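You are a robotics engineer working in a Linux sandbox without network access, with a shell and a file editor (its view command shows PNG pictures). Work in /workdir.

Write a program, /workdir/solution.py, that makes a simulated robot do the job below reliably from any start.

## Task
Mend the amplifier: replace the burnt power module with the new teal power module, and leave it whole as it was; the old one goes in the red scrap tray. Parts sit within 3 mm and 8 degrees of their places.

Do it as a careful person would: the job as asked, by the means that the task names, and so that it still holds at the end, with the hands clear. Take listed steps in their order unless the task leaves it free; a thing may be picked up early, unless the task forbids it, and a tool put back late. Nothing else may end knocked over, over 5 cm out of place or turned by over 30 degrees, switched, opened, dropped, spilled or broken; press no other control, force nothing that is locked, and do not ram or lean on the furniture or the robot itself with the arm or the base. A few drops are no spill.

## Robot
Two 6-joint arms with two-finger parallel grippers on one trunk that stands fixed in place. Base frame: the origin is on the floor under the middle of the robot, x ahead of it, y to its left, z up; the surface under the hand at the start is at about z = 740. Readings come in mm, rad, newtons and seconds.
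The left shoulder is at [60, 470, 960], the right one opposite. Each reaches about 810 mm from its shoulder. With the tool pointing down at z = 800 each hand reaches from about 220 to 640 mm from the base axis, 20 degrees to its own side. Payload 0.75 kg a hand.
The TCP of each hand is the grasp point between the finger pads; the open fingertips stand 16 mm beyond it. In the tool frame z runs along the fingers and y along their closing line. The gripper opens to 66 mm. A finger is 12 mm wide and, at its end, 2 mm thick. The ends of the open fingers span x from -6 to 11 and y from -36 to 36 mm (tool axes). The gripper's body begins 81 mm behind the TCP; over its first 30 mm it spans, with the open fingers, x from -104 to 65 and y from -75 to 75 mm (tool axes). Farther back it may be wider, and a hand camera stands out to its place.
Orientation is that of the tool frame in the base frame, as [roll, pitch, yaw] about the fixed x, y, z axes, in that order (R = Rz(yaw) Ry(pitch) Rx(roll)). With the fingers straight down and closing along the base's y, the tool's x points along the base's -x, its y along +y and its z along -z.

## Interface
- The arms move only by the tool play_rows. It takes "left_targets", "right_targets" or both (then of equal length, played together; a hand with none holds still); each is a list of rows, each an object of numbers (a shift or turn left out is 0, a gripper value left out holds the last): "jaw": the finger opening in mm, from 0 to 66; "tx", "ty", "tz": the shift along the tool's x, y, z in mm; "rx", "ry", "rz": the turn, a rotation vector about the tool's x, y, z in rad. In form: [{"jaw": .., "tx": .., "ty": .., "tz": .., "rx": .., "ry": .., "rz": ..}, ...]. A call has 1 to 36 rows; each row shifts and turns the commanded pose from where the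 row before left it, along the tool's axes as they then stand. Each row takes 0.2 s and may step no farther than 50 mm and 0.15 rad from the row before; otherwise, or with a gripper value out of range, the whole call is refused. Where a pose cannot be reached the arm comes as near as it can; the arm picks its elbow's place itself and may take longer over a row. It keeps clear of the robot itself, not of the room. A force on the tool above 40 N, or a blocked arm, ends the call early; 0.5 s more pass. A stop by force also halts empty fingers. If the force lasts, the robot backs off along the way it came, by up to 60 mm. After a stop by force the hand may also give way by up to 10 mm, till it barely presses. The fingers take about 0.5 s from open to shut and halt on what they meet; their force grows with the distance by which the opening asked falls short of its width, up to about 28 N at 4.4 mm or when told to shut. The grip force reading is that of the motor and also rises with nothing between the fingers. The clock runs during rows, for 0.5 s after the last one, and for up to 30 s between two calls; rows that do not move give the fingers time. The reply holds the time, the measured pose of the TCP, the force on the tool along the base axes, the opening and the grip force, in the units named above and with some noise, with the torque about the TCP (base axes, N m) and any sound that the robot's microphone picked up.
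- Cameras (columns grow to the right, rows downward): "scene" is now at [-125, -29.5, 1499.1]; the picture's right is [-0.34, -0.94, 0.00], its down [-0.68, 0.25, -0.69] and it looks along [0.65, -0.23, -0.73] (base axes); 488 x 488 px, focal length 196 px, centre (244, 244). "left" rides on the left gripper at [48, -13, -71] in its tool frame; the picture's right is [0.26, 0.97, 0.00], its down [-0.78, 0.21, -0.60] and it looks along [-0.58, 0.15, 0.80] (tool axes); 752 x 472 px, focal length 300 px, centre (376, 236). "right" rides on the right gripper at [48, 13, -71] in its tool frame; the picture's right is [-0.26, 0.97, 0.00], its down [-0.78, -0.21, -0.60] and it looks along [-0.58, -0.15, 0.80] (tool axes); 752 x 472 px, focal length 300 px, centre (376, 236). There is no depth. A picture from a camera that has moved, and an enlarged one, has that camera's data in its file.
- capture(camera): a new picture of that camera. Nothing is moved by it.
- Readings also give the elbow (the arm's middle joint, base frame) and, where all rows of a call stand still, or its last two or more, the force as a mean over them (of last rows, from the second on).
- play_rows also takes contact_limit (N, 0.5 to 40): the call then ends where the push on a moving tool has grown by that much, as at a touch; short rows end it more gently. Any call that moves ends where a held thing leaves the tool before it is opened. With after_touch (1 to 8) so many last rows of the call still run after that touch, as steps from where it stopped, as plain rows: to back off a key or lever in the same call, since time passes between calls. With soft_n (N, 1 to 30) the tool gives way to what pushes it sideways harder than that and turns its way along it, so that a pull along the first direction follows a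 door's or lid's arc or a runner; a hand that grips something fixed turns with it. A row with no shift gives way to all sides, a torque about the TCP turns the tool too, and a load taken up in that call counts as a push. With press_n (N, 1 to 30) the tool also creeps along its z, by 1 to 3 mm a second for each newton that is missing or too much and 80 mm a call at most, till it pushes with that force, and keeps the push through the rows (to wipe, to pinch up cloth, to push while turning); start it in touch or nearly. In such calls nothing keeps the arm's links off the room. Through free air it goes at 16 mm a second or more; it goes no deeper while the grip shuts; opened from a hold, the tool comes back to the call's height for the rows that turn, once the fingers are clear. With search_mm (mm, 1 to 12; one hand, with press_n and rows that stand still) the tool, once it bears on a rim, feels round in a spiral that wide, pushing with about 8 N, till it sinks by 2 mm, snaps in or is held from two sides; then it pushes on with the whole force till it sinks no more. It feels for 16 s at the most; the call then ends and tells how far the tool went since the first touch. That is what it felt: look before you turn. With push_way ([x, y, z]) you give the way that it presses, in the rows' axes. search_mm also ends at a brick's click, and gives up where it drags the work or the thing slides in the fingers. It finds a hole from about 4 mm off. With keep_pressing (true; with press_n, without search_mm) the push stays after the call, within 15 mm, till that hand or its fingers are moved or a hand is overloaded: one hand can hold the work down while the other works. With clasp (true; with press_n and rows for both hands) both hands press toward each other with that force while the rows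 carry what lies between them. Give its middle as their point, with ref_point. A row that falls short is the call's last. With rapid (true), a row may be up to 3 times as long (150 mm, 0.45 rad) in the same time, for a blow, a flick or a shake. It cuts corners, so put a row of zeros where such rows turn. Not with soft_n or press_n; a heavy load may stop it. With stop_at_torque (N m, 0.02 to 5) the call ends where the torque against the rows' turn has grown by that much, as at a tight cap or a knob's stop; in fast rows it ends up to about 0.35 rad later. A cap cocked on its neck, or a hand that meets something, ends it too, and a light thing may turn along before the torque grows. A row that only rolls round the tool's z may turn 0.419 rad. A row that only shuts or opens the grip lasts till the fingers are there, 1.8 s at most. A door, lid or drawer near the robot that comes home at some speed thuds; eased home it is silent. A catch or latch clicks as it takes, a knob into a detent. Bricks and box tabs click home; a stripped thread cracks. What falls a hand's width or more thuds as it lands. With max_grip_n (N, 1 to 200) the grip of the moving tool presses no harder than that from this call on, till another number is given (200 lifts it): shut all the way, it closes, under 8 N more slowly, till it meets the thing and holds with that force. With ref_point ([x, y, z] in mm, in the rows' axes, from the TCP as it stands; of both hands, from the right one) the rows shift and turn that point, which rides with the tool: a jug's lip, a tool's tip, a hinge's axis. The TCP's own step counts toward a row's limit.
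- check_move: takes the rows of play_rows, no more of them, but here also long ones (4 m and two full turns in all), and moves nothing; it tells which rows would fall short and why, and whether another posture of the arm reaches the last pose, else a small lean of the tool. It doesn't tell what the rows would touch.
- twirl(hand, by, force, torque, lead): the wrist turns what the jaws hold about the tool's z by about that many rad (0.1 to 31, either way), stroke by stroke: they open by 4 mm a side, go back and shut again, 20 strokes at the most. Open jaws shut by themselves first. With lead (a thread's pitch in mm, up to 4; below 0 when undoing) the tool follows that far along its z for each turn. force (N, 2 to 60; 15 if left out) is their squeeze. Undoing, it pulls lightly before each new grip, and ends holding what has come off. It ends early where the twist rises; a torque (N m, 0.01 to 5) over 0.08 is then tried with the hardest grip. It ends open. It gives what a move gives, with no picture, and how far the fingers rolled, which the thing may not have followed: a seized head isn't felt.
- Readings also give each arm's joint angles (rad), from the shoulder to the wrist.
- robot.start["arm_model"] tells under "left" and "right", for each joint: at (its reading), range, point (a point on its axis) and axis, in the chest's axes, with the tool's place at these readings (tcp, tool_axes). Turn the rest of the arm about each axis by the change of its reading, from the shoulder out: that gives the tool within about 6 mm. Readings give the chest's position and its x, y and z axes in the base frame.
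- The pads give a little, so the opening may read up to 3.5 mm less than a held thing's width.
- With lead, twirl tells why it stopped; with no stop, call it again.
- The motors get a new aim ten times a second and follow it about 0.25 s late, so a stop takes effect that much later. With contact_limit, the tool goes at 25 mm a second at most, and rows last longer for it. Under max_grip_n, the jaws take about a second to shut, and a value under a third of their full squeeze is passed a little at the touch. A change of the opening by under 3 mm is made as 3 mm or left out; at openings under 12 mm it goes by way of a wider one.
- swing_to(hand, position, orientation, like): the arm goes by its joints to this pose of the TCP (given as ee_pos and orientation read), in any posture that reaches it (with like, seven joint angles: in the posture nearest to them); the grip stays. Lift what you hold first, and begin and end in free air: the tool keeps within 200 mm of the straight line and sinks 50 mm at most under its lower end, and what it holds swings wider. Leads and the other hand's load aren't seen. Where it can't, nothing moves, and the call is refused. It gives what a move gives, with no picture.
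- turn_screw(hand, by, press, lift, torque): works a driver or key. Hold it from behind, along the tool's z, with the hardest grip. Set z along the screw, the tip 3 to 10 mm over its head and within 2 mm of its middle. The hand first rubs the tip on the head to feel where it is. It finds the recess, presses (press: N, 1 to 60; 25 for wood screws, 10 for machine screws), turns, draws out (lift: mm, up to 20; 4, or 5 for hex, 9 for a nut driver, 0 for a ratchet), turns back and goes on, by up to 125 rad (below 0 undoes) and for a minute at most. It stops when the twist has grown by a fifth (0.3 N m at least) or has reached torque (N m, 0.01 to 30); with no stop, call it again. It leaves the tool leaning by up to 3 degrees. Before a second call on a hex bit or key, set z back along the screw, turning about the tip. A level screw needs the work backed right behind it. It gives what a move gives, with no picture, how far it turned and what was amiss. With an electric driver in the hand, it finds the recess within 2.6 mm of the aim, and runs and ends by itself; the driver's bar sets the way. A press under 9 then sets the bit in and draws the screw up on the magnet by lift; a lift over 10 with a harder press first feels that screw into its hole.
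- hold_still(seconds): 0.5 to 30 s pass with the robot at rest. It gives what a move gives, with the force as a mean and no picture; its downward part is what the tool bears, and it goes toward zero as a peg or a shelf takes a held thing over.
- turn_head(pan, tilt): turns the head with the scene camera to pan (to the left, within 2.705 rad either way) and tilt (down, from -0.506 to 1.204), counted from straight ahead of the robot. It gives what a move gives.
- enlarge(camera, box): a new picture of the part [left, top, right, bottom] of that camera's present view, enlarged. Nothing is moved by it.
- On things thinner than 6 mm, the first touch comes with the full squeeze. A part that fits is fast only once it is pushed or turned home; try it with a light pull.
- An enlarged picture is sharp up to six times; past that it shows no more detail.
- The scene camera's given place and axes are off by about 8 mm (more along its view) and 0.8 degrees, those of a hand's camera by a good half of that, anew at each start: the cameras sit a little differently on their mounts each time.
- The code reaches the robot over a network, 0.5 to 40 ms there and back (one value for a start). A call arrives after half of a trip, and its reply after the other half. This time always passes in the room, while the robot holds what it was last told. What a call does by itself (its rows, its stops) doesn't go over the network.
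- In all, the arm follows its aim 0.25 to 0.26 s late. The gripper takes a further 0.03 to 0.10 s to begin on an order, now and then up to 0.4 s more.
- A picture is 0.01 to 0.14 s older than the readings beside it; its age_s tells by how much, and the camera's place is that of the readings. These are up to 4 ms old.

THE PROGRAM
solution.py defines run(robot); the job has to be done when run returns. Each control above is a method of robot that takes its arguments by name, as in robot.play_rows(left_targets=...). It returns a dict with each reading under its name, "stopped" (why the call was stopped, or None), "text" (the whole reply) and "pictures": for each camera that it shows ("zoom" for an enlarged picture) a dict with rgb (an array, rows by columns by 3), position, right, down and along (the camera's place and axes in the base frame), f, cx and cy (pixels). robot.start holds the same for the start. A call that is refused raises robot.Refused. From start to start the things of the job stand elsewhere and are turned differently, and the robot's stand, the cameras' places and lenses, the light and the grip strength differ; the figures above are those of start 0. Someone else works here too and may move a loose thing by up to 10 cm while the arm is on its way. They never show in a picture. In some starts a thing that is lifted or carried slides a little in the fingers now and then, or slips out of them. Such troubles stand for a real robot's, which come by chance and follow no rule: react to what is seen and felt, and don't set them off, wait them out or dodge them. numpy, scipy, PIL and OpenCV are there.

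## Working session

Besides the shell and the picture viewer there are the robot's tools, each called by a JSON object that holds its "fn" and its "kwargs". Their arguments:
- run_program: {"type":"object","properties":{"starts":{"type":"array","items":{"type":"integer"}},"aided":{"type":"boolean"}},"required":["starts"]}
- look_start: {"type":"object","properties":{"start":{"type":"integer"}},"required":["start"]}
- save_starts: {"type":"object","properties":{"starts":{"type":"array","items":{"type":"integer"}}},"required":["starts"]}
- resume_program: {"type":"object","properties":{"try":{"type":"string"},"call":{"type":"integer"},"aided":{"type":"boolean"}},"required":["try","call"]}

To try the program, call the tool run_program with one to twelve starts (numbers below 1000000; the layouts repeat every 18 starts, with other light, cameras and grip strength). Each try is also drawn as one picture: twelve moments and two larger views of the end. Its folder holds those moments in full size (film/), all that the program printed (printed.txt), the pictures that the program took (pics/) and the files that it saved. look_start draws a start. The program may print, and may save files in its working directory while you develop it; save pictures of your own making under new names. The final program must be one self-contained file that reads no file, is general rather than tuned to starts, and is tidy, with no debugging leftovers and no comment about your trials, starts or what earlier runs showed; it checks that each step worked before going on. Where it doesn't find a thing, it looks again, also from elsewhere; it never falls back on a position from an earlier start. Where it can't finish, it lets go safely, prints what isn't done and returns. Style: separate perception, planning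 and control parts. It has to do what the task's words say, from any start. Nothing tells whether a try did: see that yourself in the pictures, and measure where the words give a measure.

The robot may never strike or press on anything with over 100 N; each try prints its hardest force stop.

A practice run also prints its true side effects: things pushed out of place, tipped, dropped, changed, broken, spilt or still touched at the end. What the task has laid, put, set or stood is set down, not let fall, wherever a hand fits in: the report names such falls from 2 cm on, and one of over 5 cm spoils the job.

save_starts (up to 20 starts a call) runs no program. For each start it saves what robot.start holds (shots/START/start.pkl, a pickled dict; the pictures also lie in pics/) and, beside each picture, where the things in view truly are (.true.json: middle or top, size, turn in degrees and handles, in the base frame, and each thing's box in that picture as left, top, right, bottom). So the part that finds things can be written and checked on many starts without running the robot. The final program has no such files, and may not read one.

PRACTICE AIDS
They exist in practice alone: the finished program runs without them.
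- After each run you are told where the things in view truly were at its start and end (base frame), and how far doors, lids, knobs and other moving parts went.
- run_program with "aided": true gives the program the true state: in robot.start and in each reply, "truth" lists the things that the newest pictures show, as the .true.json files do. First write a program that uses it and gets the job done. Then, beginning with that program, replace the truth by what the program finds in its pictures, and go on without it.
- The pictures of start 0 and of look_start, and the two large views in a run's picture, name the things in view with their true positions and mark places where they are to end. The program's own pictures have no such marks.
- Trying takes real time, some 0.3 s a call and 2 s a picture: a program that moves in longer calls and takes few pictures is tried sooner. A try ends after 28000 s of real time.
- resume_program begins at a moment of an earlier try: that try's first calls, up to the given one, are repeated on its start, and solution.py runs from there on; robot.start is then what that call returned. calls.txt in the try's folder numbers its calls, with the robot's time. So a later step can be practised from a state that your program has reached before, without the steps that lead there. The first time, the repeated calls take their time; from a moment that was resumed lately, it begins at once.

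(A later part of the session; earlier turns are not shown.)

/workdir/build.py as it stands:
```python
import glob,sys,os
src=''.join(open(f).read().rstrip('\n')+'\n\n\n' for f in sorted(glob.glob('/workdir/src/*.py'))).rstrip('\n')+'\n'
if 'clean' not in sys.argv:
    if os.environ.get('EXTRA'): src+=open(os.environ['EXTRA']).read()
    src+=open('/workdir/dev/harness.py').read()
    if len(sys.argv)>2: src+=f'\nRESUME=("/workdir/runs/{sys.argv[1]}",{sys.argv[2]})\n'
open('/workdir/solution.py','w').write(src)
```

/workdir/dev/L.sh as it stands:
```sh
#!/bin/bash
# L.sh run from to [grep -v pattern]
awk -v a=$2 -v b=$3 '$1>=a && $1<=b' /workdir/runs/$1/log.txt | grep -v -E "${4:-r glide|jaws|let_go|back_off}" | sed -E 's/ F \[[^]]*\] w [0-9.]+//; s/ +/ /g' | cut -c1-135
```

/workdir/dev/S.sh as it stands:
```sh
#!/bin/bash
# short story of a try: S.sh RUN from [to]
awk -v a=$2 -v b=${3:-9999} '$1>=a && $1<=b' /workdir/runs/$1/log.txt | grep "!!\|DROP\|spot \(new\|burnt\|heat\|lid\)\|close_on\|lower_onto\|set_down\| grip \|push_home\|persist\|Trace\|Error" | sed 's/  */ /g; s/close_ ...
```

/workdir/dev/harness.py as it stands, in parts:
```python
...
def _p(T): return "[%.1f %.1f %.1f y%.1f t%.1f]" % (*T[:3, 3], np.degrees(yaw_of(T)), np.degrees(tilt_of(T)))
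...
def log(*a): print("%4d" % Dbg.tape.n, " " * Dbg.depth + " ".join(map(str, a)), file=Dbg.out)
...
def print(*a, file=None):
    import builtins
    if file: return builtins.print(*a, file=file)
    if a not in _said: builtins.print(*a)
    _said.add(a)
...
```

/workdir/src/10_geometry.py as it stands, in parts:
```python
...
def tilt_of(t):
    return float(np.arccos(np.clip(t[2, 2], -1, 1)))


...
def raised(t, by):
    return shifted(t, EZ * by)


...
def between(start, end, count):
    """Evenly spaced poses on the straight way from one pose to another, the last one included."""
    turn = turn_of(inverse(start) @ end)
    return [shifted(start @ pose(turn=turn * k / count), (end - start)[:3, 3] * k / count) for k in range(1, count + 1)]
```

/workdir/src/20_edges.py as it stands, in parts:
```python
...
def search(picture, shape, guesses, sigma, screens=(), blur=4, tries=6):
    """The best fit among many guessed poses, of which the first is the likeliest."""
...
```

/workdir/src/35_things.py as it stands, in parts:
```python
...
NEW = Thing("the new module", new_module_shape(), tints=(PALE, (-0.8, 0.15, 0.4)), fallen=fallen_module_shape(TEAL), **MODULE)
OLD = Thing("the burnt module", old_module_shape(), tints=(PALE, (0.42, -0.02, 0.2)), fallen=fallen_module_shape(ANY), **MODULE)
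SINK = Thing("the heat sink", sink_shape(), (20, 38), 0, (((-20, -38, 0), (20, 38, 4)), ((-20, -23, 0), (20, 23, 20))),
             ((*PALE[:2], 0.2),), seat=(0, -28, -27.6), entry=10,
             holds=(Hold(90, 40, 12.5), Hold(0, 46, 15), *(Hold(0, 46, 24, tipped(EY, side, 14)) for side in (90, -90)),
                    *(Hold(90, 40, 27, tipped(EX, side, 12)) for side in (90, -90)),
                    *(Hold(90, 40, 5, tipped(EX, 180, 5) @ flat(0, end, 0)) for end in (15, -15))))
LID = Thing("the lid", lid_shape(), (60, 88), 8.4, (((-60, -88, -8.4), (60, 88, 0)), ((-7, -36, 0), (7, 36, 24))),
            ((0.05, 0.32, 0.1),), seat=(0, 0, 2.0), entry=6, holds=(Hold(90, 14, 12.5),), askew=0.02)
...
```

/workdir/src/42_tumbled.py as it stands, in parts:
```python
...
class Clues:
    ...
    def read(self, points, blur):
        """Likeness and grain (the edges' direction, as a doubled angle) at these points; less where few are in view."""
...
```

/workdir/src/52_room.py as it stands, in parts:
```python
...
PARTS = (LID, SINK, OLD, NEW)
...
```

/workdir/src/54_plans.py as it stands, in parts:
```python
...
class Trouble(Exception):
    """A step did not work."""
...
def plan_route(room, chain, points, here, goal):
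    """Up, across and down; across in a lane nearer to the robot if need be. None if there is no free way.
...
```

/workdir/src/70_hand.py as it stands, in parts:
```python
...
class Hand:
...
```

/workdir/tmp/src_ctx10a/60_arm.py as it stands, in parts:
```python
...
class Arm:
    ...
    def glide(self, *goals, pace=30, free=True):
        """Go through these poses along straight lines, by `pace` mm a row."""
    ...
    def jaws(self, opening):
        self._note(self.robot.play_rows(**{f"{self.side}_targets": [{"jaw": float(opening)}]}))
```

{"fn": "run_program", "kwargs": {"starts": [196,202,205,206,207,208,209,210,211,212,213,214], "aided": true}}

```text
start 196: the program ran to its end; ended at 404 s after 348 calls; force stops 0; side effects: none; picture: runs/053_start196/film.png
truly, at the start (base frame, mm): teal power module middle [456.0, -140.0, 750.0], turned -131.0 degrees; amplifier lid middle [355.0, -30.0, 810.0], turned -90.0 degrees; red scrap tray top [425.0, -300.0, 744.0], turned -90.0 degrees; amplifier middle [349.0, -30.0, 770.0], turned -90.0 degrees; red scrap tray middle [425.0, -300.0, 753.0], turned -90.0 degrees; module carrier middle [285.0, -245.0, 746.0], turned -90.0 degrees; leaflet middle [665.0, -119.0, 873.0], turned -102.0 degrees
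truly, at the end (base frame, mm): teal power module middle [355.0, -59.0, 762.0], turned -90.0 degrees; heat sink middle [355.0, -58.0, 782.0], turned -90.0 degrees; amplifier lid middle [355.0, -30.0, 810.0], turned -90.0 degrees; burnt power module middle [428.0, -300.0, 754.0], turned 89.0 degrees; red scrap tray top [425.0, -299.0, 744.0], turned -90.0 degrees; red scrap tray middle [425.0, -299.0, 753.0], turned -90.0 degrees; module carrier middle [285.0, -245.0, 746.0], turned -90.0 degrees; amplifier middle [349.0, -30.0, 770.0], turned -90.0 degrees
fit the new module: the new module is no longer seen where it was
refit the lid: stopped in row 8 (right hand): the held thing left the tool; the commanded pose is now the measured one
The amplifier is mended.

start 202: the program ran to its end; ended at 325 s after 291 calls; force stops 0; side effects: none; picture: runs/053_start202/film.png
truly, at the start (base frame, mm): teal power module middle [288.0, -157.0, 750.0], turned 135.0 degrees; amplifier lid middle [405.0, -30.0, 810.0], turned -90.0 degrees; red scrap tray top [475.0, -300.0, 744.0], turned -90.0 degrees; red scrap tray middle [475.0, -300.0, 753.0], turned -90.0 degrees; module carrier middle [335.0, -245.0, 746.0], turned -90.0 degrees; amplifier middle [399.0, -30.0, 770.0], turned -90.0 degrees; leaflet middle [685.0, -87.0, 873.0], turned -94.0 degrees
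truly, at the end (base frame, mm): teal power module middle [406.0, -58.0, 762.0], turned -89.0 degrees; heat sink middle [406.0, -58.0, 782.0], turned -89.0 degrees; amplifier lid middle [406.0, -30.0, 810.0], turned -89.0 degrees; burnt power module middle [477.0, -294.0, 754.0], turned 90.0 degrees; red scrap tray top [475.0, -300.0, 744.0], turned -90.0 degrees; module carrier middle [335.0, -245.0, 746.0], turned -90.0 degrees; red scrap tray middle [475.0, -300.0, 753.0], turned -90.0 degrees; amplifier middle [400.0, -30.0, 770.0], turned -89.0 degrees
The amplifier is mended.

start 205: the program ran to its end; ended at 416 s after 375 calls; force stops 0; side effects: none; picture: runs/053_start205/film.png
truly, at the start (base frame, mm): teal power module middle [340.0, -178.0, 750.0], turned 98.0 degrees; amplifier lid middle [405.0, -30.0, 810.0], turned -90.0 degrees; red scrap tray top [475.0, -300.0, 744.0], turned -90.0 degrees; amplifier middle [399.0, -30.0, 770.0], turned -90.0 degrees; module carrier middle [290.0, -208.0, 746.0], turned -101.0 degrees; leaflet middle [646.0, -5.0, 873.0], turned -87.0 degrees; red scrap tray middle [475.0, -300.0, 753.0], turned -90.0 degrees
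truly, at the end (base frame, mm): teal power module middle [406.0, -58.0, 762.0], turned 91.0 degrees; heat sink middle [406.0, -58.0, 782.0], turned -89.0 degrees; amplifier lid middle [406.0, -30.0, 810.0], turned -89.0 degrees; burnt power module middle [475.0, -296.0, 754.0], turned 90.0 degrees; red scrap tray top [475.0, -300.0, 744.0], turned -90.0 degrees; red scrap tray middle [475.0, -300.0, 753.0], turned -90.0 degrees; module carrier middle [290.0, -208.0, 746.0], turned -101.0 degrees; amplifier middle [400.0, -31.0, 770.0], turned -89.0 degrees
The amplifier is mended.

start 206: the program ran to its end; ended at 350 s after 321 calls; force stops 0; side effects: none; picture: runs/053_start206/film.png
truly, at the start (base frame, mm): teal power module middle [338.0, -309.0, 750.0], turned 79.0 degrees; amplifier lid middle [405.0, -30.0, 810.0], turned -90.0 degrees; red scrap tray top [475.0, -300.0, 744.0], turned -90.0 degrees; amplifier middle [399.0, -30.0, 770.0], turned -90.0 degrees; leaflet middle [627.0, 79.0, 873.0], turned -77.0 degrees; red scrap tray middle [475.0, -300.0, 753.0], turned -90.0 degrees; module carrier middle [335.0, -245.0, 746.0], turned -90.0 degrees
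truly, at the end (base frame, mm): teal power module middle [405.0, -58.0, 762.0], turned 90.0 degrees; heat sink middle [405.0, -58.0, 782.0], turned -90.0 degrees; amplifier lid middle [405.0, -30.0, 810.0], turned -90.0 degrees; burnt power module middle [479.0, -294.0, 754.0], turned 90.0 degrees; red scrap tray top [475.0, -300.0, 744.0], turned -90.0 degrees; module carrier middle [335.0, -245.0, 746.0], turned -90.0 degrees; red scrap tray middle [475.0, -300.0, 753.0], turned -90.0 degrees; amplifier middle [399.0, -30.0, 770.0], turned -90.0 degrees
refit the lid: the lid is no longer seen where it was
The amplifier is mended.

start 207: the program ran to its end; ended at 349 s after 316 calls; force stops 0; side effects: none; picture: runs/053_start207/film.png
truly, at the start (base frame, mm): teal power module middle [314.0, -347.0, 750.0], turned 61.0 degrees; amplifier lid middle [355.0, -30.0, 810.0], turned -90.0 degrees; red scrap tray top [425.0, -300.0, 744.0], turned -90.0 degrees; amplifier middle [349.0, -30.0, 770.0], turned -90.0 degrees; red scrap tray middle [425.0, -300.0, 753.0], turned -90.0 degrees; module carrier middle [285.0, -245.0, 746.0], turned -90.0 degrees; leaflet middle [611.0, 26.0, 873.0], turned -106.0 degrees
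truly, at the end (base frame, mm): teal power module middle [357.0, -57.0, 762.0], turned 91.0 degrees; heat sink middle [357.0, -57.0, 782.0], turned -89.0 degrees; amplifier lid middle [357.0, -29.0, 810.0], turned -89.0 degrees; burnt power module middle [429.0, -295.0, 754.0], turned 90.0 degrees; red scrap tray top [426.0, -300.0, 744.0], turned -90.0 degrees; red scrap tray middle [426.0, -300.0, 753.0], turned -90.0 degrees; module carrier middle [285.0, -245.0, 746.0], turned -90.0 degrees; amplifier middle [351.0, -29.0, 770.0], turned -89.0 degrees
The amplifier is mended.

start 208: the program ran to its end; ended at 344 s after 318 calls; force stops 0; side effects: none; picture: runs/053_start208/film.png
truly, at the start (base frame, mm): teal power module middle [529.0, -176.0, 750.0], turned -93.0 degrees; amplifier lid middle [455.0, -30.0, 810.0], turned -90.0 degrees; red scrap tray top [525.0, -300.0, 744.0], turned -90.0 degrees; module carrier middle [385.0, -245.0, 746.0], turned -90.0 degrees; amplifier middle [449.0, -30.0, 770.0], turned -90.0 degrees; red scrap tray middle [525.0, -300.0, 753.0], turned -90.0 degrees
truly, at the end (base frame, mm): heat sink middle [457.0, -58.0, 782.0], turned -89.0 degrees; amplifier lid middle [456.0, -30.0, 810.0], turned -89.0 degrees; burnt power module middle [529.0, -296.0, 754.0], turned 90.0 degrees; red scrap tray top [525.0, -300.0, 744.0], turned -90.0 degrees; module carrier middle [385.0, -245.0, 746.0], turned -90.0 degrees; red scrap tray middle [525.0, -300.0, 753.0], turned -90.0 degrees; amplifier middle [450.0, -30.0, 770.0], turned -89.0 degrees
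The amplifier is mended.

start 209: the program ran to its end; ended at 326 s after 299 calls; force stops 0; side effects: none; picture: runs/053_start209/film.png
truly, at the start (base frame, mm): teal power module middle [281.0, -169.0, 750.0], turned 140.0 degrees; amplifier lid middle [355.0, -30.0, 810.0], turned -90.0 degrees; red scrap tray top [425.0, -300.0, 744.0], turned -90.0 degrees; amplifier middle [349.0, -30.0, 770.0], turned -90.0 degrees; red scrap tray middle [425.0, -300.0, 753.0], turned -90.0 degrees; module carrier middle [285.0, -245.0, 746.0], turned -90.0 degrees; leaflet middle [674.0, -9.0, 873.0], turned -93.0 degrees
truly, at the end (base frame, mm): teal power module middle [357.0, -58.0, 762.0], turned 91.0 degrees; heat sink middle [357.0, -58.0, 782.0], turned -89.0 degrees; amplifier lid middle [356.0, -30.0, 810.0], turned -89.0 degrees; burnt power module middle [425.0, -298.0, 754.0], turned 90.0 degrees; red scrap tray top [425.0, -300.0, 744.0], turned -90.0 degrees; red scrap tray middle [425.0, -300.0, 753.0], turned -90.0 degrees; module carrier middle [285.0, -245.0, 746.0], turned -90.0 degrees; amplifier middle [350.0, -30.0, 770.0], turned -89.0 degrees
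The amplifier is mended.

start 210: the program ran to its end; ended at 338 s after 312 calls; force stops 0; side effects: none; picture: runs/053_start210/film.png
truly, at the start (base frame, mm): teal power module middle [289.0, -129.0, 750.0], turned 25.0 degrees; amplifier lid middle [405.0, -30.0, 810.0], turned -90.0 degrees; red scrap tray top [475.0, -300.0, 744.0], turned -90.0 degrees; amplifier middle [399.0, -30.0, 770.0], turned -90.0 degrees; module carrier middle [335.0, -245.0, 746.0], turned -90.0 degrees; red scrap tray middle [475.0, -300.0, 753.0], turned -90.0 degrees; leaflet middle [651.0, -80.0, 873.0], turned -93.0 degrees
truly, at the end (base frame, mm): heat sink middle [406.0, -58.0, 782.0], turned -89.0 degrees; amplifier lid middle [406.0, -30.0, 810.0], turned -89.0 degrees; burnt power module middle [478.0, -294.0, 754.0], turned 90.0 degrees; red scrap tray top [476.0, -300.0, 744.0], turned -90.0 degrees; module carrier middle [335.0, -245.0, 746.0], turned -90.0 degrees; red scrap tray middle [476.0, -300.0, 753.0], turned -90.0 degrees; amplifier middle [400.0, -30.0, 770.0], turned -89.0 degrees
The amplifier is mended.

start 211: the program ran to its end; ended at 381 s after 332 calls; force stops 0; side effects: none; picture: runs/053_start211/film.png
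truly, at the start (base frame, mm): teal power module middle [397.0, -172.0, 752.0], turned 54.0 degrees; amplifier lid middle [455.0, -30.0, 810.0], turned -90.0 degrees; red scrap tray top [525.0, -300.0, 744.0], turned -90.0 degrees; amplifier middle [449.0, -30.0, 770.0], turned -90.0 degrees; module carrier middle [362.0, -219.0, 746.0], turned -88.0 degrees; red scrap tray middle [525.0, -300.0, 753.0], turned -90.0 degrees
truly, at the end (base frame, mm): teal power module middle [456.0, -59.0, 762.0], turned 90.0 degrees; heat sink middle [456.0, -59.0, 782.0], turned -89.0 degrees; amplifier lid middle [456.0, -31.0, 810.0], turned -89.0 degrees; burnt power module middle [529.0, -296.0, 754.0], turned 90.0 degrees; red scrap tray top [525.0, -300.0, 744.0], turned -90.0 degrees; module carrier middle [362.0, -219.0, 746.0], turned -88.0 degrees; red scrap tray middle [525.0, -300.0, 753.0], turned -90.0 degrees; amplifier middle [450.0, -31.0, 770.0], turned -89.0 degrees
The amplifier is mended.

start 212: the program ran to its end; ended at 321 s after 291 calls; force stops 0; side effects: none; picture: runs/053_start212/film.png
truly, at the start (base frame, mm): teal power module middle [296.0, -160.0, 750.0], turned -111.0 degrees; amplifier lid middle [405.0, -30.0, 810.0], turned -90.0 degrees; red scrap tray top [475.0, -300.0, 744.0], turned -90.0 degrees; amplifier middle [399.0, -30.0, 770.0], turned -90.0 degrees; leaflet middle [647.0, 88.0, 873.0], turned -77.0 degrees; red scrap tray middle [475.0, -300.0, 753.0], turned -90.0 degrees; module carrier middle [335.0, -245.0, 746.0], turned -90.0 degrees
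truly, at the end (base frame, mm): teal power module middle [406.0, -58.0, 762.0], turned -90.0 degrees; heat sink middle [406.0, -58.0, 782.0], turned -89.0 degrees; amplifier lid middle [406.0, -30.0, 810.0], turned -90.0 degrees; burnt power module middle [478.0, -295.0, 754.0], turned 90.0 degrees; red scrap tray top [476.0, -299.0, 744.0], turned -90.0 degrees; module carrier middle [335.0, -245.0, 746.0], turned -90.0 degrees; red scrap tray middle [476.0, -299.0, 753.0], turned -90.0 degrees; amplifier middle [400.0, -30.0, 770.0], turned -89.0 degrees
The amplifier is mended.

start 213: the program ran to its end; ended at 334 s after 299 calls; force stops 0; side effects: none; picture: runs/053_start213/film.png
truly, at the start (base frame, mm): teal power module middle [414.0, -169.0, 750.0], turned 97.0 degrees; amplifier lid middle [455.0, -30.0, 810.0], turned -90.0 degrees; red scrap tray top [525.0, -300.0, 744.0], turned -90.0 degrees; amplifier middle [449.0, -30.0, 770.0], turned -90.0 degrees; module carrier middle [385.0, -245.0, 746.0], turned -90.0 degrees; red scrap tray middle [525.0, -300.0, 753.0], turned -90.0 degrees; leaflet middle [664.0, 15.0, 873.0], turned -82.0 degrees
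truly, at the end (base frame, mm): heat sink middle [457.0, -58.0, 782.0], turned -89.0 degrees; amplifier lid middle [456.0, -30.0, 810.0], turned -89.0 degrees; burnt power module middle [531.0, -296.0, 754.0], turned 90.0 degrees; red scrap tray top [526.0, -300.0, 744.0], turned -90.0 degrees; module carrier middle [385.0, -245.0, 746.0], turned -90.0 degrees; red scrap tray middle [526.0, -300.0, 753.0], turned -90.0 degrees; amplifier middle [450.0, -30.0, 770.0], turned -89.0 degrees
The amplifier is mended.

start 214: the program ran to its end; ended at 363 s after 341 calls; force stops 0; side effects: none; picture: runs/053_start214/film.png
truly, at the start (base frame, mm): teal power module middle [456.0, -140.0, 750.0], turned -131.0 degrees; amplifier lid middle [355.0, -30.0, 810.0], turned -90.0 degrees; red scrap tray top [425.0, -300.0, 744.0], turned -90.0 degrees; red scrap tray middle [425.0, -300.0, 753.0], turned -90.0 degrees; module carrier middle [285.0, -245.0, 746.0], turned -90.0 degrees; amplifier middle [349.0, -30.0, 770.0], turned -90.0 degrees; leaflet middle [665.0, -119.0, 873.0], turned -102.0 degrees
truly, at the end (base frame, mm): teal power module middle [358.0, -55.0, 762.0], turned -89.0 degrees; heat sink middle [358.0, -54.0, 782.0], turned -89.0 degrees; amplifier lid middle [358.0, -26.0, 810.0], turned -89.0 degrees; burnt power module middle [430.0, -296.0, 754.0], turned 90.0 degrees; red scrap tray top [425.0, -300.0, 744.0], turned -90.0 degrees; red scrap tray middle [425.0, -300.0, 753.0], turned -90.0 degrees; module carrier middle [285.0, -245.0, 746.0], turned -90.0 degrees; amplifier middle [352.0, -27.0, 770.0], turned -89.0 degrees
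take off the heat sink: stopped in row 5 (right hand): the held thing left the tool; the commanded pose is now the measured one
The amplifier is mended.
```

```bash
cd /workdir && cat > dev/x3.py <<'E'
# dev only: open the fingers somewhere on the way, to practise the recovery
import os
_DROPS, _SEEN = {}, collections.Counter()
_travel = Hand.travel
def _drop_travel(self, goal):
    seed = int(abs(self.arm.robot.start["left_ee_pos"][0] * 10))
    if self.held and _DROPS.get(self.held, 0) < _WANT.get(self.held, 0) and tilt_of(self.load) < 0.3 and self.grasp.fits_case:
        _SEEN[self.held] += 1
        rng = np.random.default_rng([seed, _SEEN[self.held], PARTS.index(self.held)])
        if self.held.is_module or _SEEN[self.held] > 1 or rng.random() < 0.5:
            k = _DROPS[self.held] = _DROPS.get(self.held, 0) + 1
            route = [self.arm.tool] + plan_route(self.room, self.chain, self.points, self.arm.tool, goal)
            steps = [s for a, b in zip(route, route[1:]) for s in between(a, b, int(np.linalg.norm((a - b)[:3, 3]) / 15) + 1)]
            self.arm.glide(*steps[:rng.integers(1, len(steps) + 1)], pace=60)
            self.arm.jaws(self.grasp.width + 6); self.arm.jaws(self.grasp.width + 6); self.arm.glide(raised(self.arm.tool, 25)); self.arm.jaws(0)
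            log("DROP", self.held.name, _p(self.load))
            raise Trouble("dropped")
    return _travel(self, goal)
Hand.travel = _drop_travel
_WANT = {LID: 1, SINK: 1, OLD: 1, NEW: 1}
E
sed -i 's/    if a not in _said: builtins.print(\*a)/    if a not in _said and not a[0].endswith("dropped"): builtins.print(*a)/' dev/harness.py; EXTRA=dev/x3.py python3 build.py
```

```text
(no output)
```

{"fn": "run_program", "kwargs": {"starts": [215,216,217,218,219,220,221,222,223,224], "aided": true}}

```text
start 215: the program ran to its end; ended at 688 s after 499 calls; force stops 0; side effects: none; picture: runs/054_start215/film.png
truly, at the start (base frame, mm): teal power module middle [328.0, -133.0, 750.0], turned 131.0 degrees; amplifier lid middle [455.0, -30.0, 810.0], turned -90.0 degrees; red scrap tray top [494.0, -211.0, 744.0], turned 170.0 degrees; amplifier middle [449.0, -30.0, 770.0], turned -90.0 degrees; module carrier middle [385.0, -245.0, 746.0], turned -90.0 degrees; red scrap tray middle [494.0, -211.0, 753.0], turned 170.0 degrees; leaflet middle [737.0, 65.0, 873.0], turned -71.0 degrees
truly, at the end (base frame, mm): teal power module middle [420.0, -22.0, 760.0], turned 106.0 degrees; heat sink middle [582.0, -386.0, 750.0], turned -92.0 degrees; amplifier lid middle [439.0, -424.0, 756.0], turned -91.0 degrees; burnt power module middle [500.0, -206.0, 766.0], turned 168.0 degrees; red scrap tray top [496.0, -212.0, 744.0], turned 169.0 degrees; module carrier middle [385.0, -245.0, 746.0], turned -90.0 degrees; red scrap tray middle [496.0, -212.0, 753.0], turned 169.0 degrees; amplifier middle [441.0, -35.0, 770.0], turned -95.0 degrees
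put the burnt module in the scrap tray: the fingers cannot get at the burnt module
put the burnt module in the scrap tray: the burnt module is no longer seen where it was
fit the new module: the new module is hemmed in
Not done: fit the new module; refit the heat sink; refit the lid

start 216: the program ran to its end; ended at 695 s after 591 calls; force stops 0; side effects: none; picture: runs/054_start216/film.png
truly, at the start (base frame, mm): teal power module middle [320.0, -119.0, 750.0], turned 3.0 degrees; amplifier lid middle [455.0, -30.0, 810.0], turned -90.0 degrees; red scrap tray top [525.0, -300.0, 744.0], turned -90.0 degrees; amplifier middle [449.0, -30.0, 770.0], turned -90.0 degrees; module carrier middle [385.0, -245.0, 746.0], turned -90.0 degrees; red scrap tray middle [525.0, -300.0, 753.0], turned -90.0 degrees
truly, at the end (base frame, mm): heat sink middle [457.0, -58.0, 782.0], turned -89.0 degrees; amplifier lid middle [457.0, -30.0, 810.0], turned -89.0 degrees; burnt power module middle [528.0, -285.0, 754.0], turned -134.0 degrees; red scrap tray top [528.0, -290.0, 744.0], turned -89.0 degrees; module carrier middle [385.0, -245.0, 746.0], turned -90.0 degrees; red scrap tray middle [528.0, -290.0, 753.0], turned -89.0 degrees; amplifier middle [451.0, -30.0, 770.0], turned -89.0 degrees
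take off the lid: stopped in row 8 (right hand): the held thing left the tool; the commanded pose is now the measured one
put the burnt module in the scrap tray: stopped in row 2 (right hand): the held thing left the tool; the commanded pose is now the measured one
put the burnt module in the scrap tray: the burnt module is no longer seen where it was
The amplifier is mended.

start 217: the program ran to its end; ended at 419 s after 300 calls; force stops 0; side effects: amp burnt is still touched; picture: runs/054_start217/film.png
truly, at the start (base frame, mm): teal power module middle [530.0, -176.0, 750.0], turned 20.0 degrees; amplifier lid middle [455.0, -30.0, 810.0], turned -90.0 degrees; red scrap tray top [525.0, -300.0, 744.0], turned -90.0 degrees; module carrier middle [385.0, -245.0, 746.0], turned -90.0 degrees; red scrap tray middle [525.0, -300.0, 753.0], turned -90.0 degrees; amplifier middle [449.0, -30.0, 770.0], turned -90.0 degrees
truly, at the end (base frame, mm): teal power module middle [530.0, -176.0, 750.0], turned 20.0 degrees; heat sink middle [539.0, -480.0, 750.0], turned -90.0 degrees; amplifier lid middle [387.0, -490.0, 756.0], turned -90.0 degrees; burnt power module middle [474.0, -56.0, 827.0], turned -83.0 degrees; red scrap tray top [525.0, -301.0, 744.0], turned -90.0 degrees; amplifier middle [451.0, -29.0, 770.0], turned -89.0 degrees; module carrier middle [385.0, -245.0, 746.0], turned -90.0 degrees; leaflet middle [742.0, -54.0, 873.0], turned -93.0 degrees; red scrap tray middle [525.0, -301.0, 753.0], turned -90.0 degrees
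put the burnt module in the scrap tray: the burnt module is no longer seen where it was
put the burnt module in the scrap tray: there is no free way for the hand
put the burnt module in the scrap tray: a pose is out of the arm's reach
draw the hands back: a pose is out of the arm's reach
Not done: put the burnt module in the scrap tray; fit the new module; refit the heat sink; refit the lid

start 218: the program ran to its end; ended at 560 s after 464 calls; force stops 0; side effects: none; picture: runs/054_start218/film.png
truly, at the start (base frame, mm): teal power module middle [420.0, -188.0, 750.0], turned -107.0 degrees; amplifier lid middle [405.0, -30.0, 810.0], turned -90.0 degrees; red scrap tray top [475.0, -300.0, 744.0], turned -90.0 degrees; module carrier middle [335.0, -245.0, 746.0], turned -90.0 degrees; amplifier middle [399.0, -30.0, 770.0], turned -90.0 degrees; red scrap tray middle [475.0, -300.0, 753.0], turned -90.0 degrees; leaflet middle [655.0, -100.0, 873.0], turned -91.0 degrees
truly, at the end (base frame, mm): heat sink middle [409.0, -57.0, 782.0], turned -88.0 degrees; amplifier lid middle [408.0, -29.0, 810.0], turned -88.0 degrees; burnt power module middle [478.0, -260.0, 764.0], turned -92.0 degrees; red scrap tray top [478.0, -296.0, 744.0], turned -92.0 degrees; module carrier middle [335.0, -245.0, 746.0], turned -90.0 degrees; red scrap tray middle [478.0, -296.0, 753.0], turned -92.0 degrees; amplifier middle [402.0, -29.0, 770.0], turned -88.0 degrees
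The amplifier is mended.

start 219: the program ran to its end; ended at 744 s after 596 calls; force stops 0; side effects: none; picture: runs/054_start219/film.png
truly, at the start (base frame, mm): teal power module middle [419.0, -162.0, 750.0], turned -146.0 degrees; amplifier lid middle [455.0, -30.0, 810.0], turned -90.0 degrees; red scrap tray top [525.0, -300.0, 744.0], turned -90.0 degrees; red scrap tray middle [525.0, -300.0, 753.0], turned -90.0 degrees; module carrier middle [385.0, -245.0, 746.0], turned -90.0 degrees; amplifier middle [449.0, -30.0, 770.0], turned -90.0 degrees; leaflet middle [750.0, -113.0, 873.0], turned -75.0 degrees
truly, at the end (base frame, mm): heat sink middle [456.0, -57.0, 782.0], turned -90.0 degrees; amplifier lid middle [456.0, -29.0, 810.0], turned -90.0 degrees; burnt power module middle [527.0, -293.0, 760.0], turned 90.0 degrees; red scrap tray top [526.0, -299.0, 744.0], turned -90.0 degrees; module carrier middle [385.0, -245.0, 746.0], turned -90.0 degrees; red scrap tray middle [526.0, -299.0, 753.0], turned -90.0 degrees; amplifier middle [450.0, -29.0, 770.0], turned -90.0 degrees
put the burnt module in the scrap tray: the fingers cannot get at the burnt module
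put the burnt module in the scrap tray: the burnt module is no longer seen where it was
refit the heat sink: stopped in row 8 (right hand): the held thing left the tool; the commanded pose is now the measured one
The amplifier is mended.

start 220: the program ran to its end; ended at 619 s after 500 calls; force stops 0; side effects: none; picture: runs/054_start220/film.png
truly, at the start (base frame, mm): teal power module middle [288.0, -157.0, 750.0], turned 135.0 degrees; amplifier lid middle [405.0, -30.0, 810.0], turned -90.0 degrees; red scrap tray top [475.0, -300.0, 744.0], turned -90.0 degrees; amplifier middle [399.0, -30.0, 770.0], turned -90.0 degrees; module carrier middle [335.0, -245.0, 746.0], turned -90.0 degrees; red scrap tray middle [475.0, -300.0, 753.0], turned -90.0 degrees; leaflet middle [685.0, -87.0, 873.0], turned -94.0 degrees
truly, at the end (base frame, mm): heat sink middle [407.0, -57.0, 782.0], turned -89.0 degrees; amplifier lid middle [407.0, -29.0, 810.0], turned -89.0 degrees; burnt power module middle [501.0, -280.0, 754.0], turned -87.0 degrees; red scrap tray top [475.0, -298.0, 744.0], turned -90.0 degrees; module carrier middle [335.0, -245.0, 746.0], turned -90.0 degrees; red scrap tray middle [475.0, -298.0, 753.0], turned -90.0 degrees; amplifier middle [401.0, -29.0, 770.0], turned -89.0 degrees
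fit the new module: the fingers cannot get at the new module
The amplifier is mended.

start 221: the program ran to its end; ended at 1885 s after 917 calls; force stops 0; side effects: none; picture: runs/054_start221/film.png
truly, at the start (base frame, mm): teal power module middle [283.0, -154.0, 750.0], turned 26.0 degrees; amplifier lid middle [405.0, -30.0, 810.0], turned -90.0 degrees; red scrap tray top [475.0, -300.0, 744.0], turned -90.0 degrees; amplifier middle [399.0, -30.0, 770.0], turned -90.0 degrees; module carrier middle [335.0, -245.0, 746.0], turned -90.0 degrees; red scrap tray middle [475.0, -300.0, 753.0], turned -90.0 degrees; leaflet middle [703.0, -77.0, 873.0], turned -79.0 degrees
truly, at the end (base frame, mm): teal power module middle [463.0, -339.0, 771.0], turned 98.0 degrees; heat sink middle [324.0, -360.0, 750.0], turned 180.0 degrees; amplifier lid middle [435.0, -500.0, 756.0], turned 180.0 degrees; burnt power module middle [477.0, -294.0, 754.0], turned 89.0 degrees; red scrap tray top [475.0, -301.0, 744.0], turned -91.0 degrees; module carrier middle [336.0, -251.0, 746.0], turned -91.0 degrees; red scrap tray middle [475.0, -301.0, 753.0], turned -91.0 degrees; amplifier middle [403.0, -27.0, 770.0], turned -88.0 degrees
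take off the heat sink: stopped in row 6 (right hand): the held thing left the tool; the commanded pose is now the measured one
fit the new module: the new module is no longer seen where it was
fit the new module: stopped in row 13 (right hand): the held thing left the tool; the commanded pose is now the measured one
fit the new module: the new module is not found
fit the new module: the fingers did not close on the new module
Not done: fit the new module; refit the heat sink; refit the lid

start 222: the program ran to its end; ended at 713 s after 572 calls; force stops 0; side effects: none; picture: runs/054_start222/film.png
truly, at the start (base frame, mm): teal power module middle [428.0, -198.0, 750.0], turned -10.0 degrees; amplifier lid middle [405.0, -30.0, 810.0], turned -90.0 degrees; red scrap tray top [475.0, -300.0, 744.0], turned -90.0 degrees; module carrier middle [335.0, -245.0, 746.0], turned -90.0 degrees; red scrap tray middle [475.0, -300.0, 753.0], turned -90.0 degrees; amplifier middle [399.0, -30.0, 770.0], turned -90.0 degrees; leaflet middle [721.0, -83.0, 873.0], turned -105.0 degrees
truly, at the end (base frame, mm): teal power module middle [280.0, -143.0, 762.0], turned 91.0 degrees; heat sink middle [323.0, -356.0, 750.0], turned 179.0 degrees; amplifier lid middle [441.0, -485.0, 756.0], turned 179.0 degrees; burnt power module middle [476.0, -295.0, 754.0], turned 90.0 degrees; red scrap tray top [475.0, -300.0, 744.0], turned -90.0 degrees; module carrier middle [335.0, -245.0, 746.0], turned -90.0 degrees; red scrap tray middle [475.0, -300.0, 753.0], turned -90.0 degrees; amplifier middle [400.0, -30.0, 770.0], turned -90.0 degrees
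fit the new module: the new module is no longer seen where it was
Not done: fit the new module; refit the heat sink; refit the lid

start 223: the program ran to its end; ended at 757 s after 596 calls; force stops 0; side effects: none; picture: runs/054_start223/film.png
truly, at the start (base frame, mm): teal power module middle [340.0, -178.0, 750.0], turned 98.0 degrees; amplifier lid middle [405.0, -30.0, 810.0], turned -90.0 degrees; red scrap tray top [475.0, -300.0, 744.0], turned -90.0 degrees; module carrier middle [290.0, -208.0, 746.0], turned -101.0 degrees; red scrap tray middle [475.0, -300.0, 753.0], turned -90.0 degrees; amplifier middle [399.0, -30.0, 770.0], turned -90.0 degrees; leaflet middle [646.0, -5.0, 873.0], turned -87.0 degrees
truly, at the end (base frame, mm): teal power module middle [338.0, -180.0, 750.0], turned 97.0 degrees; heat sink middle [458.0, -505.0, 750.0], turned -91.0 degrees; amplifier lid middle [328.0, -484.0, 756.0], turned -91.0 degrees; burnt power module middle [405.0, -58.0, 762.0], turned -90.0 degrees; red scrap tray top [474.0, -290.0, 744.0], turned -91.0 degrees; red scrap tray middle [474.0, -290.0, 753.0], turned -91.0 degrees; module carrier middle [290.0, -208.0, 746.0], turned -101.0 degrees; amplifier middle [399.0, -30.0, 770.0], turned -90.0 degrees
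take off the heat sink: right hand out of reach, approached as far as the arm can
Not done: take off the heat sink; put the burnt module in the scrap tray; fit the new module; refit the heat sink; refit the lid

start 224: the program ran to its end; ended at 751 s after 487 calls; force stops 0; side effects: none; picture: runs/054_start224/film.png
truly, at the start (base frame, mm): teal power module middle [338.0, -309.0, 750.0], turned 79.0 degrees; amplifier lid middle [405.0, -30.0, 810.0], turned -90.0 degrees; red scrap tray top [475.0, -300.0, 744.0], turned -90.0 degrees; amplifier middle [399.0, -30.0, 770.0], turned -90.0 degrees; module carrier middle [335.0, -245.0, 746.0], turned -90.0 degrees; red scrap tray middle [475.0, -300.0, 753.0], turned -90.0 degrees; leaflet middle [627.0, 79.0, 873.0], turned -77.0 degrees
truly, at the end (base frame, mm): teal power module middle [376.0, -45.0, 761.0], turned -124.0 degrees; heat sink middle [560.0, -521.0, 750.0], turned -91.0 degrees; amplifier lid middle [438.0, -486.0, 756.0], turned 179.0 degrees; burnt power module middle [494.0, -328.0, 760.0], turned 67.0 degrees; red scrap tray top [477.0, -305.0, 744.0], turned -89.0 degrees; module carrier middle [335.0, -245.0, 746.0], turned -90.0 degrees; red scrap tray middle [477.0, -305.0, 753.0], turned -89.0 degrees; amplifier middle [399.0, -30.0, 770.0], turned -90.0 degrees
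take off the lid: the lid is no longer seen where it was
fit the new module: the fingers cannot get at the new module
fit the new module: the new module is hemmed in
Not done: fit the new module; refit the heat sink; refit the lid
```

```bash
cd /workdir && W=130 dev/S.sh 054_start217 225 | grep -v CANNOT | head -30; echo; dev/L.sh 054_start217 290 300 "jaws|let_go|back_off|end_brace" | head -24; echo; W=120 dev/S.sh 054_start223 40 | grep -v CANNOT | head -36
```

```text
 227 spot burnt module None (0.46, 150) 1 true(474 -56 766 y7 t90)
 227 !! confirm Trouble('the burnt module is no longer seen where it was')
 233 spot burnt module None (0.65, 151) 4 true(474 -56 766 y7 t90)
 236 spot burnt module [485.5 -52.4 792.0 y-3.9 t49.8] (0.77, 108) 3 true(474 -56 766 y7 t90)
 239 spot burnt module [487.7 -55.7 784.9 y8.2 t52.1] (0.92, 108) 1 true(474 -56 766 y7 t90)
 240 burnt module grasp[-7.1 0.0 0.2 y0.0 t60.0] w44 o58 False
 243 spot burnt module None (0.63, 156) 1 true(474 -56 766 y7 t90)
 243 !! confirm Trouble('the burnt module is no longer seen where it was')
 249 spot burnt module [506.9 -62.1 757.2 y4.0 t5.1] (0.72, 108) 3 true(474 -56 766 y7 t90)
 252 spot burnt module [487.8 -55.5 784.7 y8.3 t52.1] (0.9, 108) 1 true(474 -56 766 y7 t90)
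 253 burnt module grasp[-7.1 0.0 0.2 y0.0 t60.0] w44 o58 False
 256 spot burnt module None (0.5, 151) 1 true(474 -56 766 y7 t90)
 256 !! confirm Trouble('the burnt module is no longer seen where it was')
 262 spot burnt module [481.2 -56.8 774.0 y4.4 t53.4] (0.75, 150) 2 true(474 -56 766 y7 t90)
 265 spot burnt module [487.0 -55.8 788.0 y8.4 t52.7] (0.91, 108) 1 true(474 -56 766 y7 t90)
 268 spot burnt module [489.2 -53.4 775.0 y15.7 t58.0] (0.9, 108) 1 true(474 -56 766 y7 t90)
 268 spot burnt module AGREED [500.4 -53.4 771.5 y10.0 t72.7] [('[496.4 -55.0 768.8 y6.9 t79.9]', 1.1)]
 269 burnt module grasp[-22.7 2.8 -6.7 y90.0 t90.0] w13 o27 False
 272 spot burnt module None (0.55, 172) 1 true(474 -56 766 y7 t90)
 272 !! confirm Trouble('the burnt module is no longer seen where it was')
 278 spot burnt module None (0.69, 189) 3 true(474 -56 766 y7 t90)
 281 spot burnt module [504.8 -46.5 749.1 y5.5 t72.5] (1.0, 79) 1 true(474 -56 766 y7 t90)
 284 spot burnt module [502.6 -55.5 761.7 y13.4 t71.6] (0.74, 137) 3 true(474 -56 766 y7 t90)
 284 spot burnt module AGREED [494.8 -54.6 766.1 y7.4 t88.7] [('[496.2 -54.5 767.8 y7.4 t82.2]', 1.09)]
 285 burnt module grasp[-22.7 -2.8 -6.7 y-90.0 t90.0] w13 o27 False
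 288 spot burnt module T[494.5 -56.2 765.9 y7.6 t89.7] (0.87, 127) 1 true(474 -56 766 y7 t90)
 296 spot burnt module T[495.1 -55.5 766.1 y7.5 t89.8] (0.83, 133) 1 true(474 -56 766 y7 t90)
 300 grip -1.1 0.4 0.3 -0.0 -0.8 0.2 load [495.1 -55.1 825.8 y6.4 t90.0] true(474 -55 827 y7 t90)
 300 !! observe Trouble('there is no free way for the hand')
 300 !! glide Trouble("a pose is out of the arm's reach")

 290 r settle [487.5 -58.6 823.2 y-83.2 t1.0] miss 0.8 -0.4 0.5 0.2 -0.3 0.1 True
 291 r glide [487.6 -59.6 791.8 y-83.3 t0.4] miss 0.6 0.2 -3.2 -0.3 0.1 0.1
 295 r settle [488.1 -59.7 788.1 y-83.1 t1.2] miss 0.2 0.3 0.5 0.4 -0.1 -0.0 True
 296 spot burnt module T[495.1 -55.5 766.1 y7.5 t89.8] (0.83, 133) 1 true(474 -56 766 y7 t90)
 297 r settle [488.6 -59.2 788.0 y-83.1 t1.1] miss 0.3 0.3 0.9 0.4 -0.1 0.0 True
 298 lift T[488.9 -59.0 787.8 y-83.1 t1.0]
 299 r glide [488.8 -58.8 847.5 y-82.8 t1.3] miss 0.1 -0.2 12.6 0.2 -0.5 -0.3
 300 grip -1.1 0.4 0.3 -0.0 -0.8 0.2 load [495.1 -55.1 825.8 y6.4 t90.0] true(474 -55 827 y7 t90)
 300 observe scrap tray
 300 !! observe Trouble('there is no free way for the hand')
 300 recover
 300 !! glide Trouble("a pose is out of the arm's reach")
 300 recover
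 300 !! glide Trouble("a pose is out of the arm's reach")
 300 recover
 300 !! glide Trouble("a pose is out of the arm's reach")
 300 recover
 300 !! glide Trouble("a pose is out of the arm's reach")
 300 recover
 300 !! glide Trouble("a pose is out of the arm's reach")
 300 recover
 300 !! glide Trouble("a pose is out of the arm's reach")
 300 recover
 300 !! glide Trouble("a pose is out of the arm's reach")

 42 grip 0.1 -0.5 0.6 0.5 -0.5 0.0 load [400.4 -27.6 833.7 y0.5 t0.7] true(404 -32 842 y0 t1)
 46 grip 0.1 -0.5 0.6 0.5 -0.4 -0.0 load [335.3 -479.8 776.4 y-0.1 t0.5] true(333 -483 785 y-1 t1)
 46 lower_onto [330.0 -480.0 748.4 y0.0 t0.0]
 57 spot lid [329.4 -480.5 748.3 y-0.0 t0.3] (0.99, 341) 1 true(328 -484 756 y-1 t0)
 57 persist take off the heat sink
 61 spot heat sink [402.5 -53.0 772.7 y0.4 t0.2] (0.98, 236) 1 true(405 -58 782 y0 t0)
 62 heat sink grasp[0.0 2.8 21.5 y90.0 t0.0] w40 o54 True
 65 spot heat sink [402.1 -52.8 772.7 y0.5 t0.2] (0.95, 255) 1 true(405 -58 782 y0 t0)
 72 spot heat sink [402.1 -52.7 772.2 y0.6 t0.4] (0.96, 283) 1 true(405 -58 782 y0 t0)
 78 grip 0.1 0.5 1.2 0.5 -0.3 0.1 load [401.4 -52.5 820.8 y0.6 t0.1] true(404 -58 831 y0 t0)
 85 DROP the heat sink [383.0 -118.1 852.1 y-22.1 t0.5]
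 85 !! park Trouble('dropped')
 93 spot heat sink None (0.46, 202) 4 true(382 -197 750 y0 t180)
 96 spot heat sink None (0.55, 273) 7 true(382 -197 750 y0 t180)
 99 spot heat sink None (0.67, 162) 8 true(382 -197 750 y0 t180)
 99 spot heat sink AGREED T[380.7 -191.6 760.8 y-179.3 t0.6] [('T[380.6 -191.9 760.7 y-178.7 t3.4]', 1.1)]
 100 heat sink grasp[0.0 -17.8 -4.0 y0.0 t180.0] w40 o54 False
 103 spot heat sink T[380.5 -192.7 760.3 y0.5 t0.2] (0.93, 240) 1 true(382 -197 750 y0 t180)
 109 spot heat sink T[380.4 -192.5 760.1 y0.7 t0.2] (0.93, 207) 1 true(382 -197 750 y0 t180)
 113 grip 0.1 -0.1 -1.0 0.3 -0.0 -0.4 load [379.7 -192.9 840.2 y111.3 t179.6] true(381 -197 830 y0 t180)
 117 grip 0.1 -0.2 -1.0 0.2 -0.0 -0.3 load [464.0 -469.6 787.5 y165.9 t179.5] true(462 -474 777 y-1 t180)
 117 lower_onto T[460.0 -470.0 760.0 y180.0 t0.0]
 128 spot heat sink T[458.8 -470.1 761.4 y179.9 t0.6] (0.88, 323) 8 true(457 -474 750 y-1 t180)
 131 spot heat sink T[458.9 -470.0 760.6 y-179.9 t0.9] (0.87, 360) 8 true(457 -474 750 y-1 t180)
 134 spot heat sink T[459.3 -470.2 760.9 y-179.9 t0.3] (0.93, 331) 1 true(457 -474 750 y-1 t180)
 135 heat sink grasp[0.0 -17.8 -4.0 y0.0 t180.0] w40 o54 False
 138 spot heat sink T[458.9 -469.4 760.5 y179.9 t0.3] (0.99, 214) 1 true(457 -474 750 y-1 t180)
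 140 spot heat sink T[459.0 -469.4 760.1 y-179.9 t0.3] (0.9, 211) 1 true(457 -474 750 y-1 t180)
 143 grip 0.0 -0.3 0.8 0.2 -0.2 -0.1 load [456.4 -469.3 840.4 y-128.1 t179.6] true(455 -474 830 y0 t180)
 147 grip 0.0 -0.3 0.8 0.1 0.0 0.0 load [461.9 -499.6 785.8 y115.6 t179.5] true(460 -504 776 y-1 t180)
 147 lower_onto T[460.0 -500.0 760.0 y180.0 t0.0]
 158 spot heat sink T[459.4 -501.1 761.4 y179.8 t0.6] (0.88, 322) 7 true(458 -505 750 y-1 t180)
 161 spot heat sink T[459.8 -500.9 760.5 y179.9 t0.6] (0.86, 365) 10 true(458 -505 750 y-1 t180)
 164 spot heat sink T[459.9 -501.1 761.0 y-180.0 t0.2] (0.95, 335) 1 true(458 -505 750 y-1 t180)
 165 heat sink grasp[0.0 -17.8 -4.0 y0.0 t180.0] w40 o54 False
 168 spot heat sink T[459.7 -500.3 760.5 y179.9 t0.2] (0.98, 222) 1 true(458 -505 750 y-1 t180)
```

```bash
cd /workdir && cat > dev/t93.py <<'E'
import glob,re
for f in sorted(glob.glob('runs/0[345]*/log.txt')):
    L=open(f).read().splitlines()
    for i,l in enumerate(L):
        if '!!' in l and ('left the tool' in l or 'left the fingers' in l):
            j=max(k for k in range(i) if 'close_on' in L[k] and 'grasp' in L[k]); part=re.search(r'close_on (.*) grasp',L[j])[1]
            last=[x.split()[1] for x in L[j:i] if x.split()[1] in('lift','park','seat','lower_onto','push_home','unplug','observe')]
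            t=next((re.search(r'true\(.*',x)[0] for x in L[i:] if 'spot '+part in x and 'true(' in x),'')
            print(f[5:8],f[14:17],part[:5],last[-1:] ,t,end=' | ')
E
python3 dev/t93.py; echo; W=110 dev/S.sh 054_start222 380 | grep -v CANNOT | head -24
```

```text
030 83/ heat  ['seat'] true(505 -272 750 y-5 t0) | 030 86/ heat  ['lift'] true(535 -533 750 y2 t0) | 030 86/ lid ['lift'] true(310 -467 756 y0 t0) | 031 83/ heat  ['seat'] true(505 -272 750 y-5 t0) | 032 100 lid ['lift'] true(453 -33 816 y0 t3) | 032 99/ burnt ['unplug'] true(395 -51 760 y3 t180) | 032 99/ burnt ['unplug'] true(395 -51 760 y3 t180) | 033 105 burnt ['lift'] true(575 -185 750 y20 t180) | 034 111 heat  ['lift'] true(421 -58 770 y0 t38) | 034 114 heat  ['park'] true(434 -137 779 y0 t71) | 035 119 lid ['park'] true(357 -117 816 y-16 t0) | 036 119 heat  ['lift'] true(298 -347 750 y-89 t0) | 036 124 heat  ['lift'] true(312 -382 750 y1 t0) | 036 124 heat  ['lift'] true(316 -380 750 y-1 t0) | 037 114 lid ['park'] true(414 -171 793 y-38 t24) | 037 114 heat  ['park'] true(386 -91 799 y-8 t29) | 037 132 heat  ['lift'] true(405 -58 783 y0 t0) | 039 135 new m ['lift'] true(306 -341 750 y-26 t29) | 040 139 lid ['lift'] true(452 -32 816 y0 t3) | 042 165 heat  ['lift'] true(455 -59 783 y0 t0) | 045 185 heat  ['lift'] true(405 -58 783 y0 t0) | 045 191 heat  ['park'] true(379 -89 788 y4 t91) | 045 191 heat  ['park'] true(441 -215 765 y0 t24) | 045 192 heat  ['park'] true(352 -193 758 y-41 t12) | 046 182 lid ['push_home'] true(407 -29 811 y1 t0) | 046 186 lid ['park'] true(408 -58 816 y-6 t0) | 046 190 lid ['lift'] true(516 -512 756 y0 t0) | 046 190 lid ['lift'] true(508 -512 756 y0 t0) | 046 192 heat  ['lift'] true(406 -58 783 y1 t0) | 050 182 heat  ['park'] true(377 -272 759 y-62 t12) | 050 182 lid ['lift']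 true(432 -476 756 y-89 t0) | 050 189 lid ['lift'] true(444 -473 756 y89 t0) | 052 196 heat  ['lift'] true(570 -450 750 y3 t0) | 052 196 heat  ['lift'] true(561 -450 750 y0 t0) | 052 201 heat  ['seat'] true(484 -406 750 y-2 t0) | 053 196 lid ['seat'] true(367 -358 775 y-62 t13) | 053 214 heat  ['lift'] true(355 -58 783 y0 t0) | 054 216 lid ['lift'] true(500 -423 756 y-84 t0) | 054 216 burnt ['unplug'] true(495 -38 769 y5 t129) | 054 219 heat  ['lift'] true(523 -473 750 y-3 t0) | 054 221 heat  ['lift'] true(405 -58 783 y-1 t0) | 054 221 new m ['park'] true(463 -339 771 y8 t77) | 
 380 spot new module [274.2 -127.6 759.7 y-176.5 t89.5] (0.78, 180) 3 true(280 -143 762 y1 t90)
 383 spot new module [271.9 -126.9 762.7 y-177.7 t89.9] (0.87, 232) 6 true(280 -143 762 y1 t90)
 386 spot new module [272.5 -127.6 761.9 y-177.9 t89.3] (0.72, 122) 6 true(280 -143 762 y1 t90)
 386 spot new module AGREED [271.9 -126.9 762.7 y-177.6 t89.9] [('[272.6 -127.4 763.3 y-178.7 t89.9]', 0.98)]
 388 new module grasp[-0.0 5.1 1.6 y-90.0 t45.0] w32 o46 False
 391 spot new module [271.6 -127.4 761.8 y-179.0 t89.9] (0.91, 131) 1 true(280 -143 762 y1 t90)
 397 spot new module None (0.43, 152) 1 true(280 -143 762 y1 t90)
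 397 !! confirm Trouble('the new module is no longer seen where it was')
 406 spot new module [272.1 -127.1 762.6 y-178.0 t89.7] (0.87, 231) 6 true(280 -143 762 y1 t90)
 409 spot new module None (0.68, 122) 6 true(280 -143 762 y1 t90)
 412 spot new module T[272.5 -126.6 761.3 y0.4 t90.0] (0.89, 173) 1 true(280 -143 762 y1 t90)
 414 new module grasp[0.0 4.4 2.3 y-90.0 t45.0] w32 o46 False
 417 spot new module [271.6 -127.4 761.5 y-178.7 t89.9] (0.94, 131) 1 true(280 -143 762 y1 t90)
 420 spot new module None (0.46, 156) 1 true(280 -143 762 y1 t90)
 420 !! confirm Trouble('the new module is no longer seen where it was')
 429 spot new module [272.2 -127.2 762.7 y-177.6 t89.9] (0.85, 230) 6 true(280 -143 762 y1 t90)
 432 spot new module [272.4 -127.0 762.4 y-178.2 t89.2] (0.74, 122) 6 true(280 -143 762 y1 t90)
 435 spot new module [272.7 -126.4 761.2 y-179.1 t89.9] (0.95, 168) 1 true(280 -143 762 y1 t90)
 437 new module grasp[0.0 4.4 2.3 y-90.0 t45.0] w32 o46 False
 440 spot new module [271.7 -127.7 761.6 y-178.7 t89.9] (0.94, 131) 1 true(280 -143 762 y1 t90)
 443 spot new module None (0.43, 156) 1 true(280 -143 762 y1 t90)
 443 !! confirm Trouble('the new module is no longer seen where it was')
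 452 spot new module [272.4 -127.6 762.3 y-178.0 t89.2] (0.71, 121) 6 true(280 -143 762 y1 t90)
 455 spot new module [272.4 -126.8 761.3 y-179.4 t90.0] (0.9, 181) 1 true(280 -143 762 y1 t90)
```

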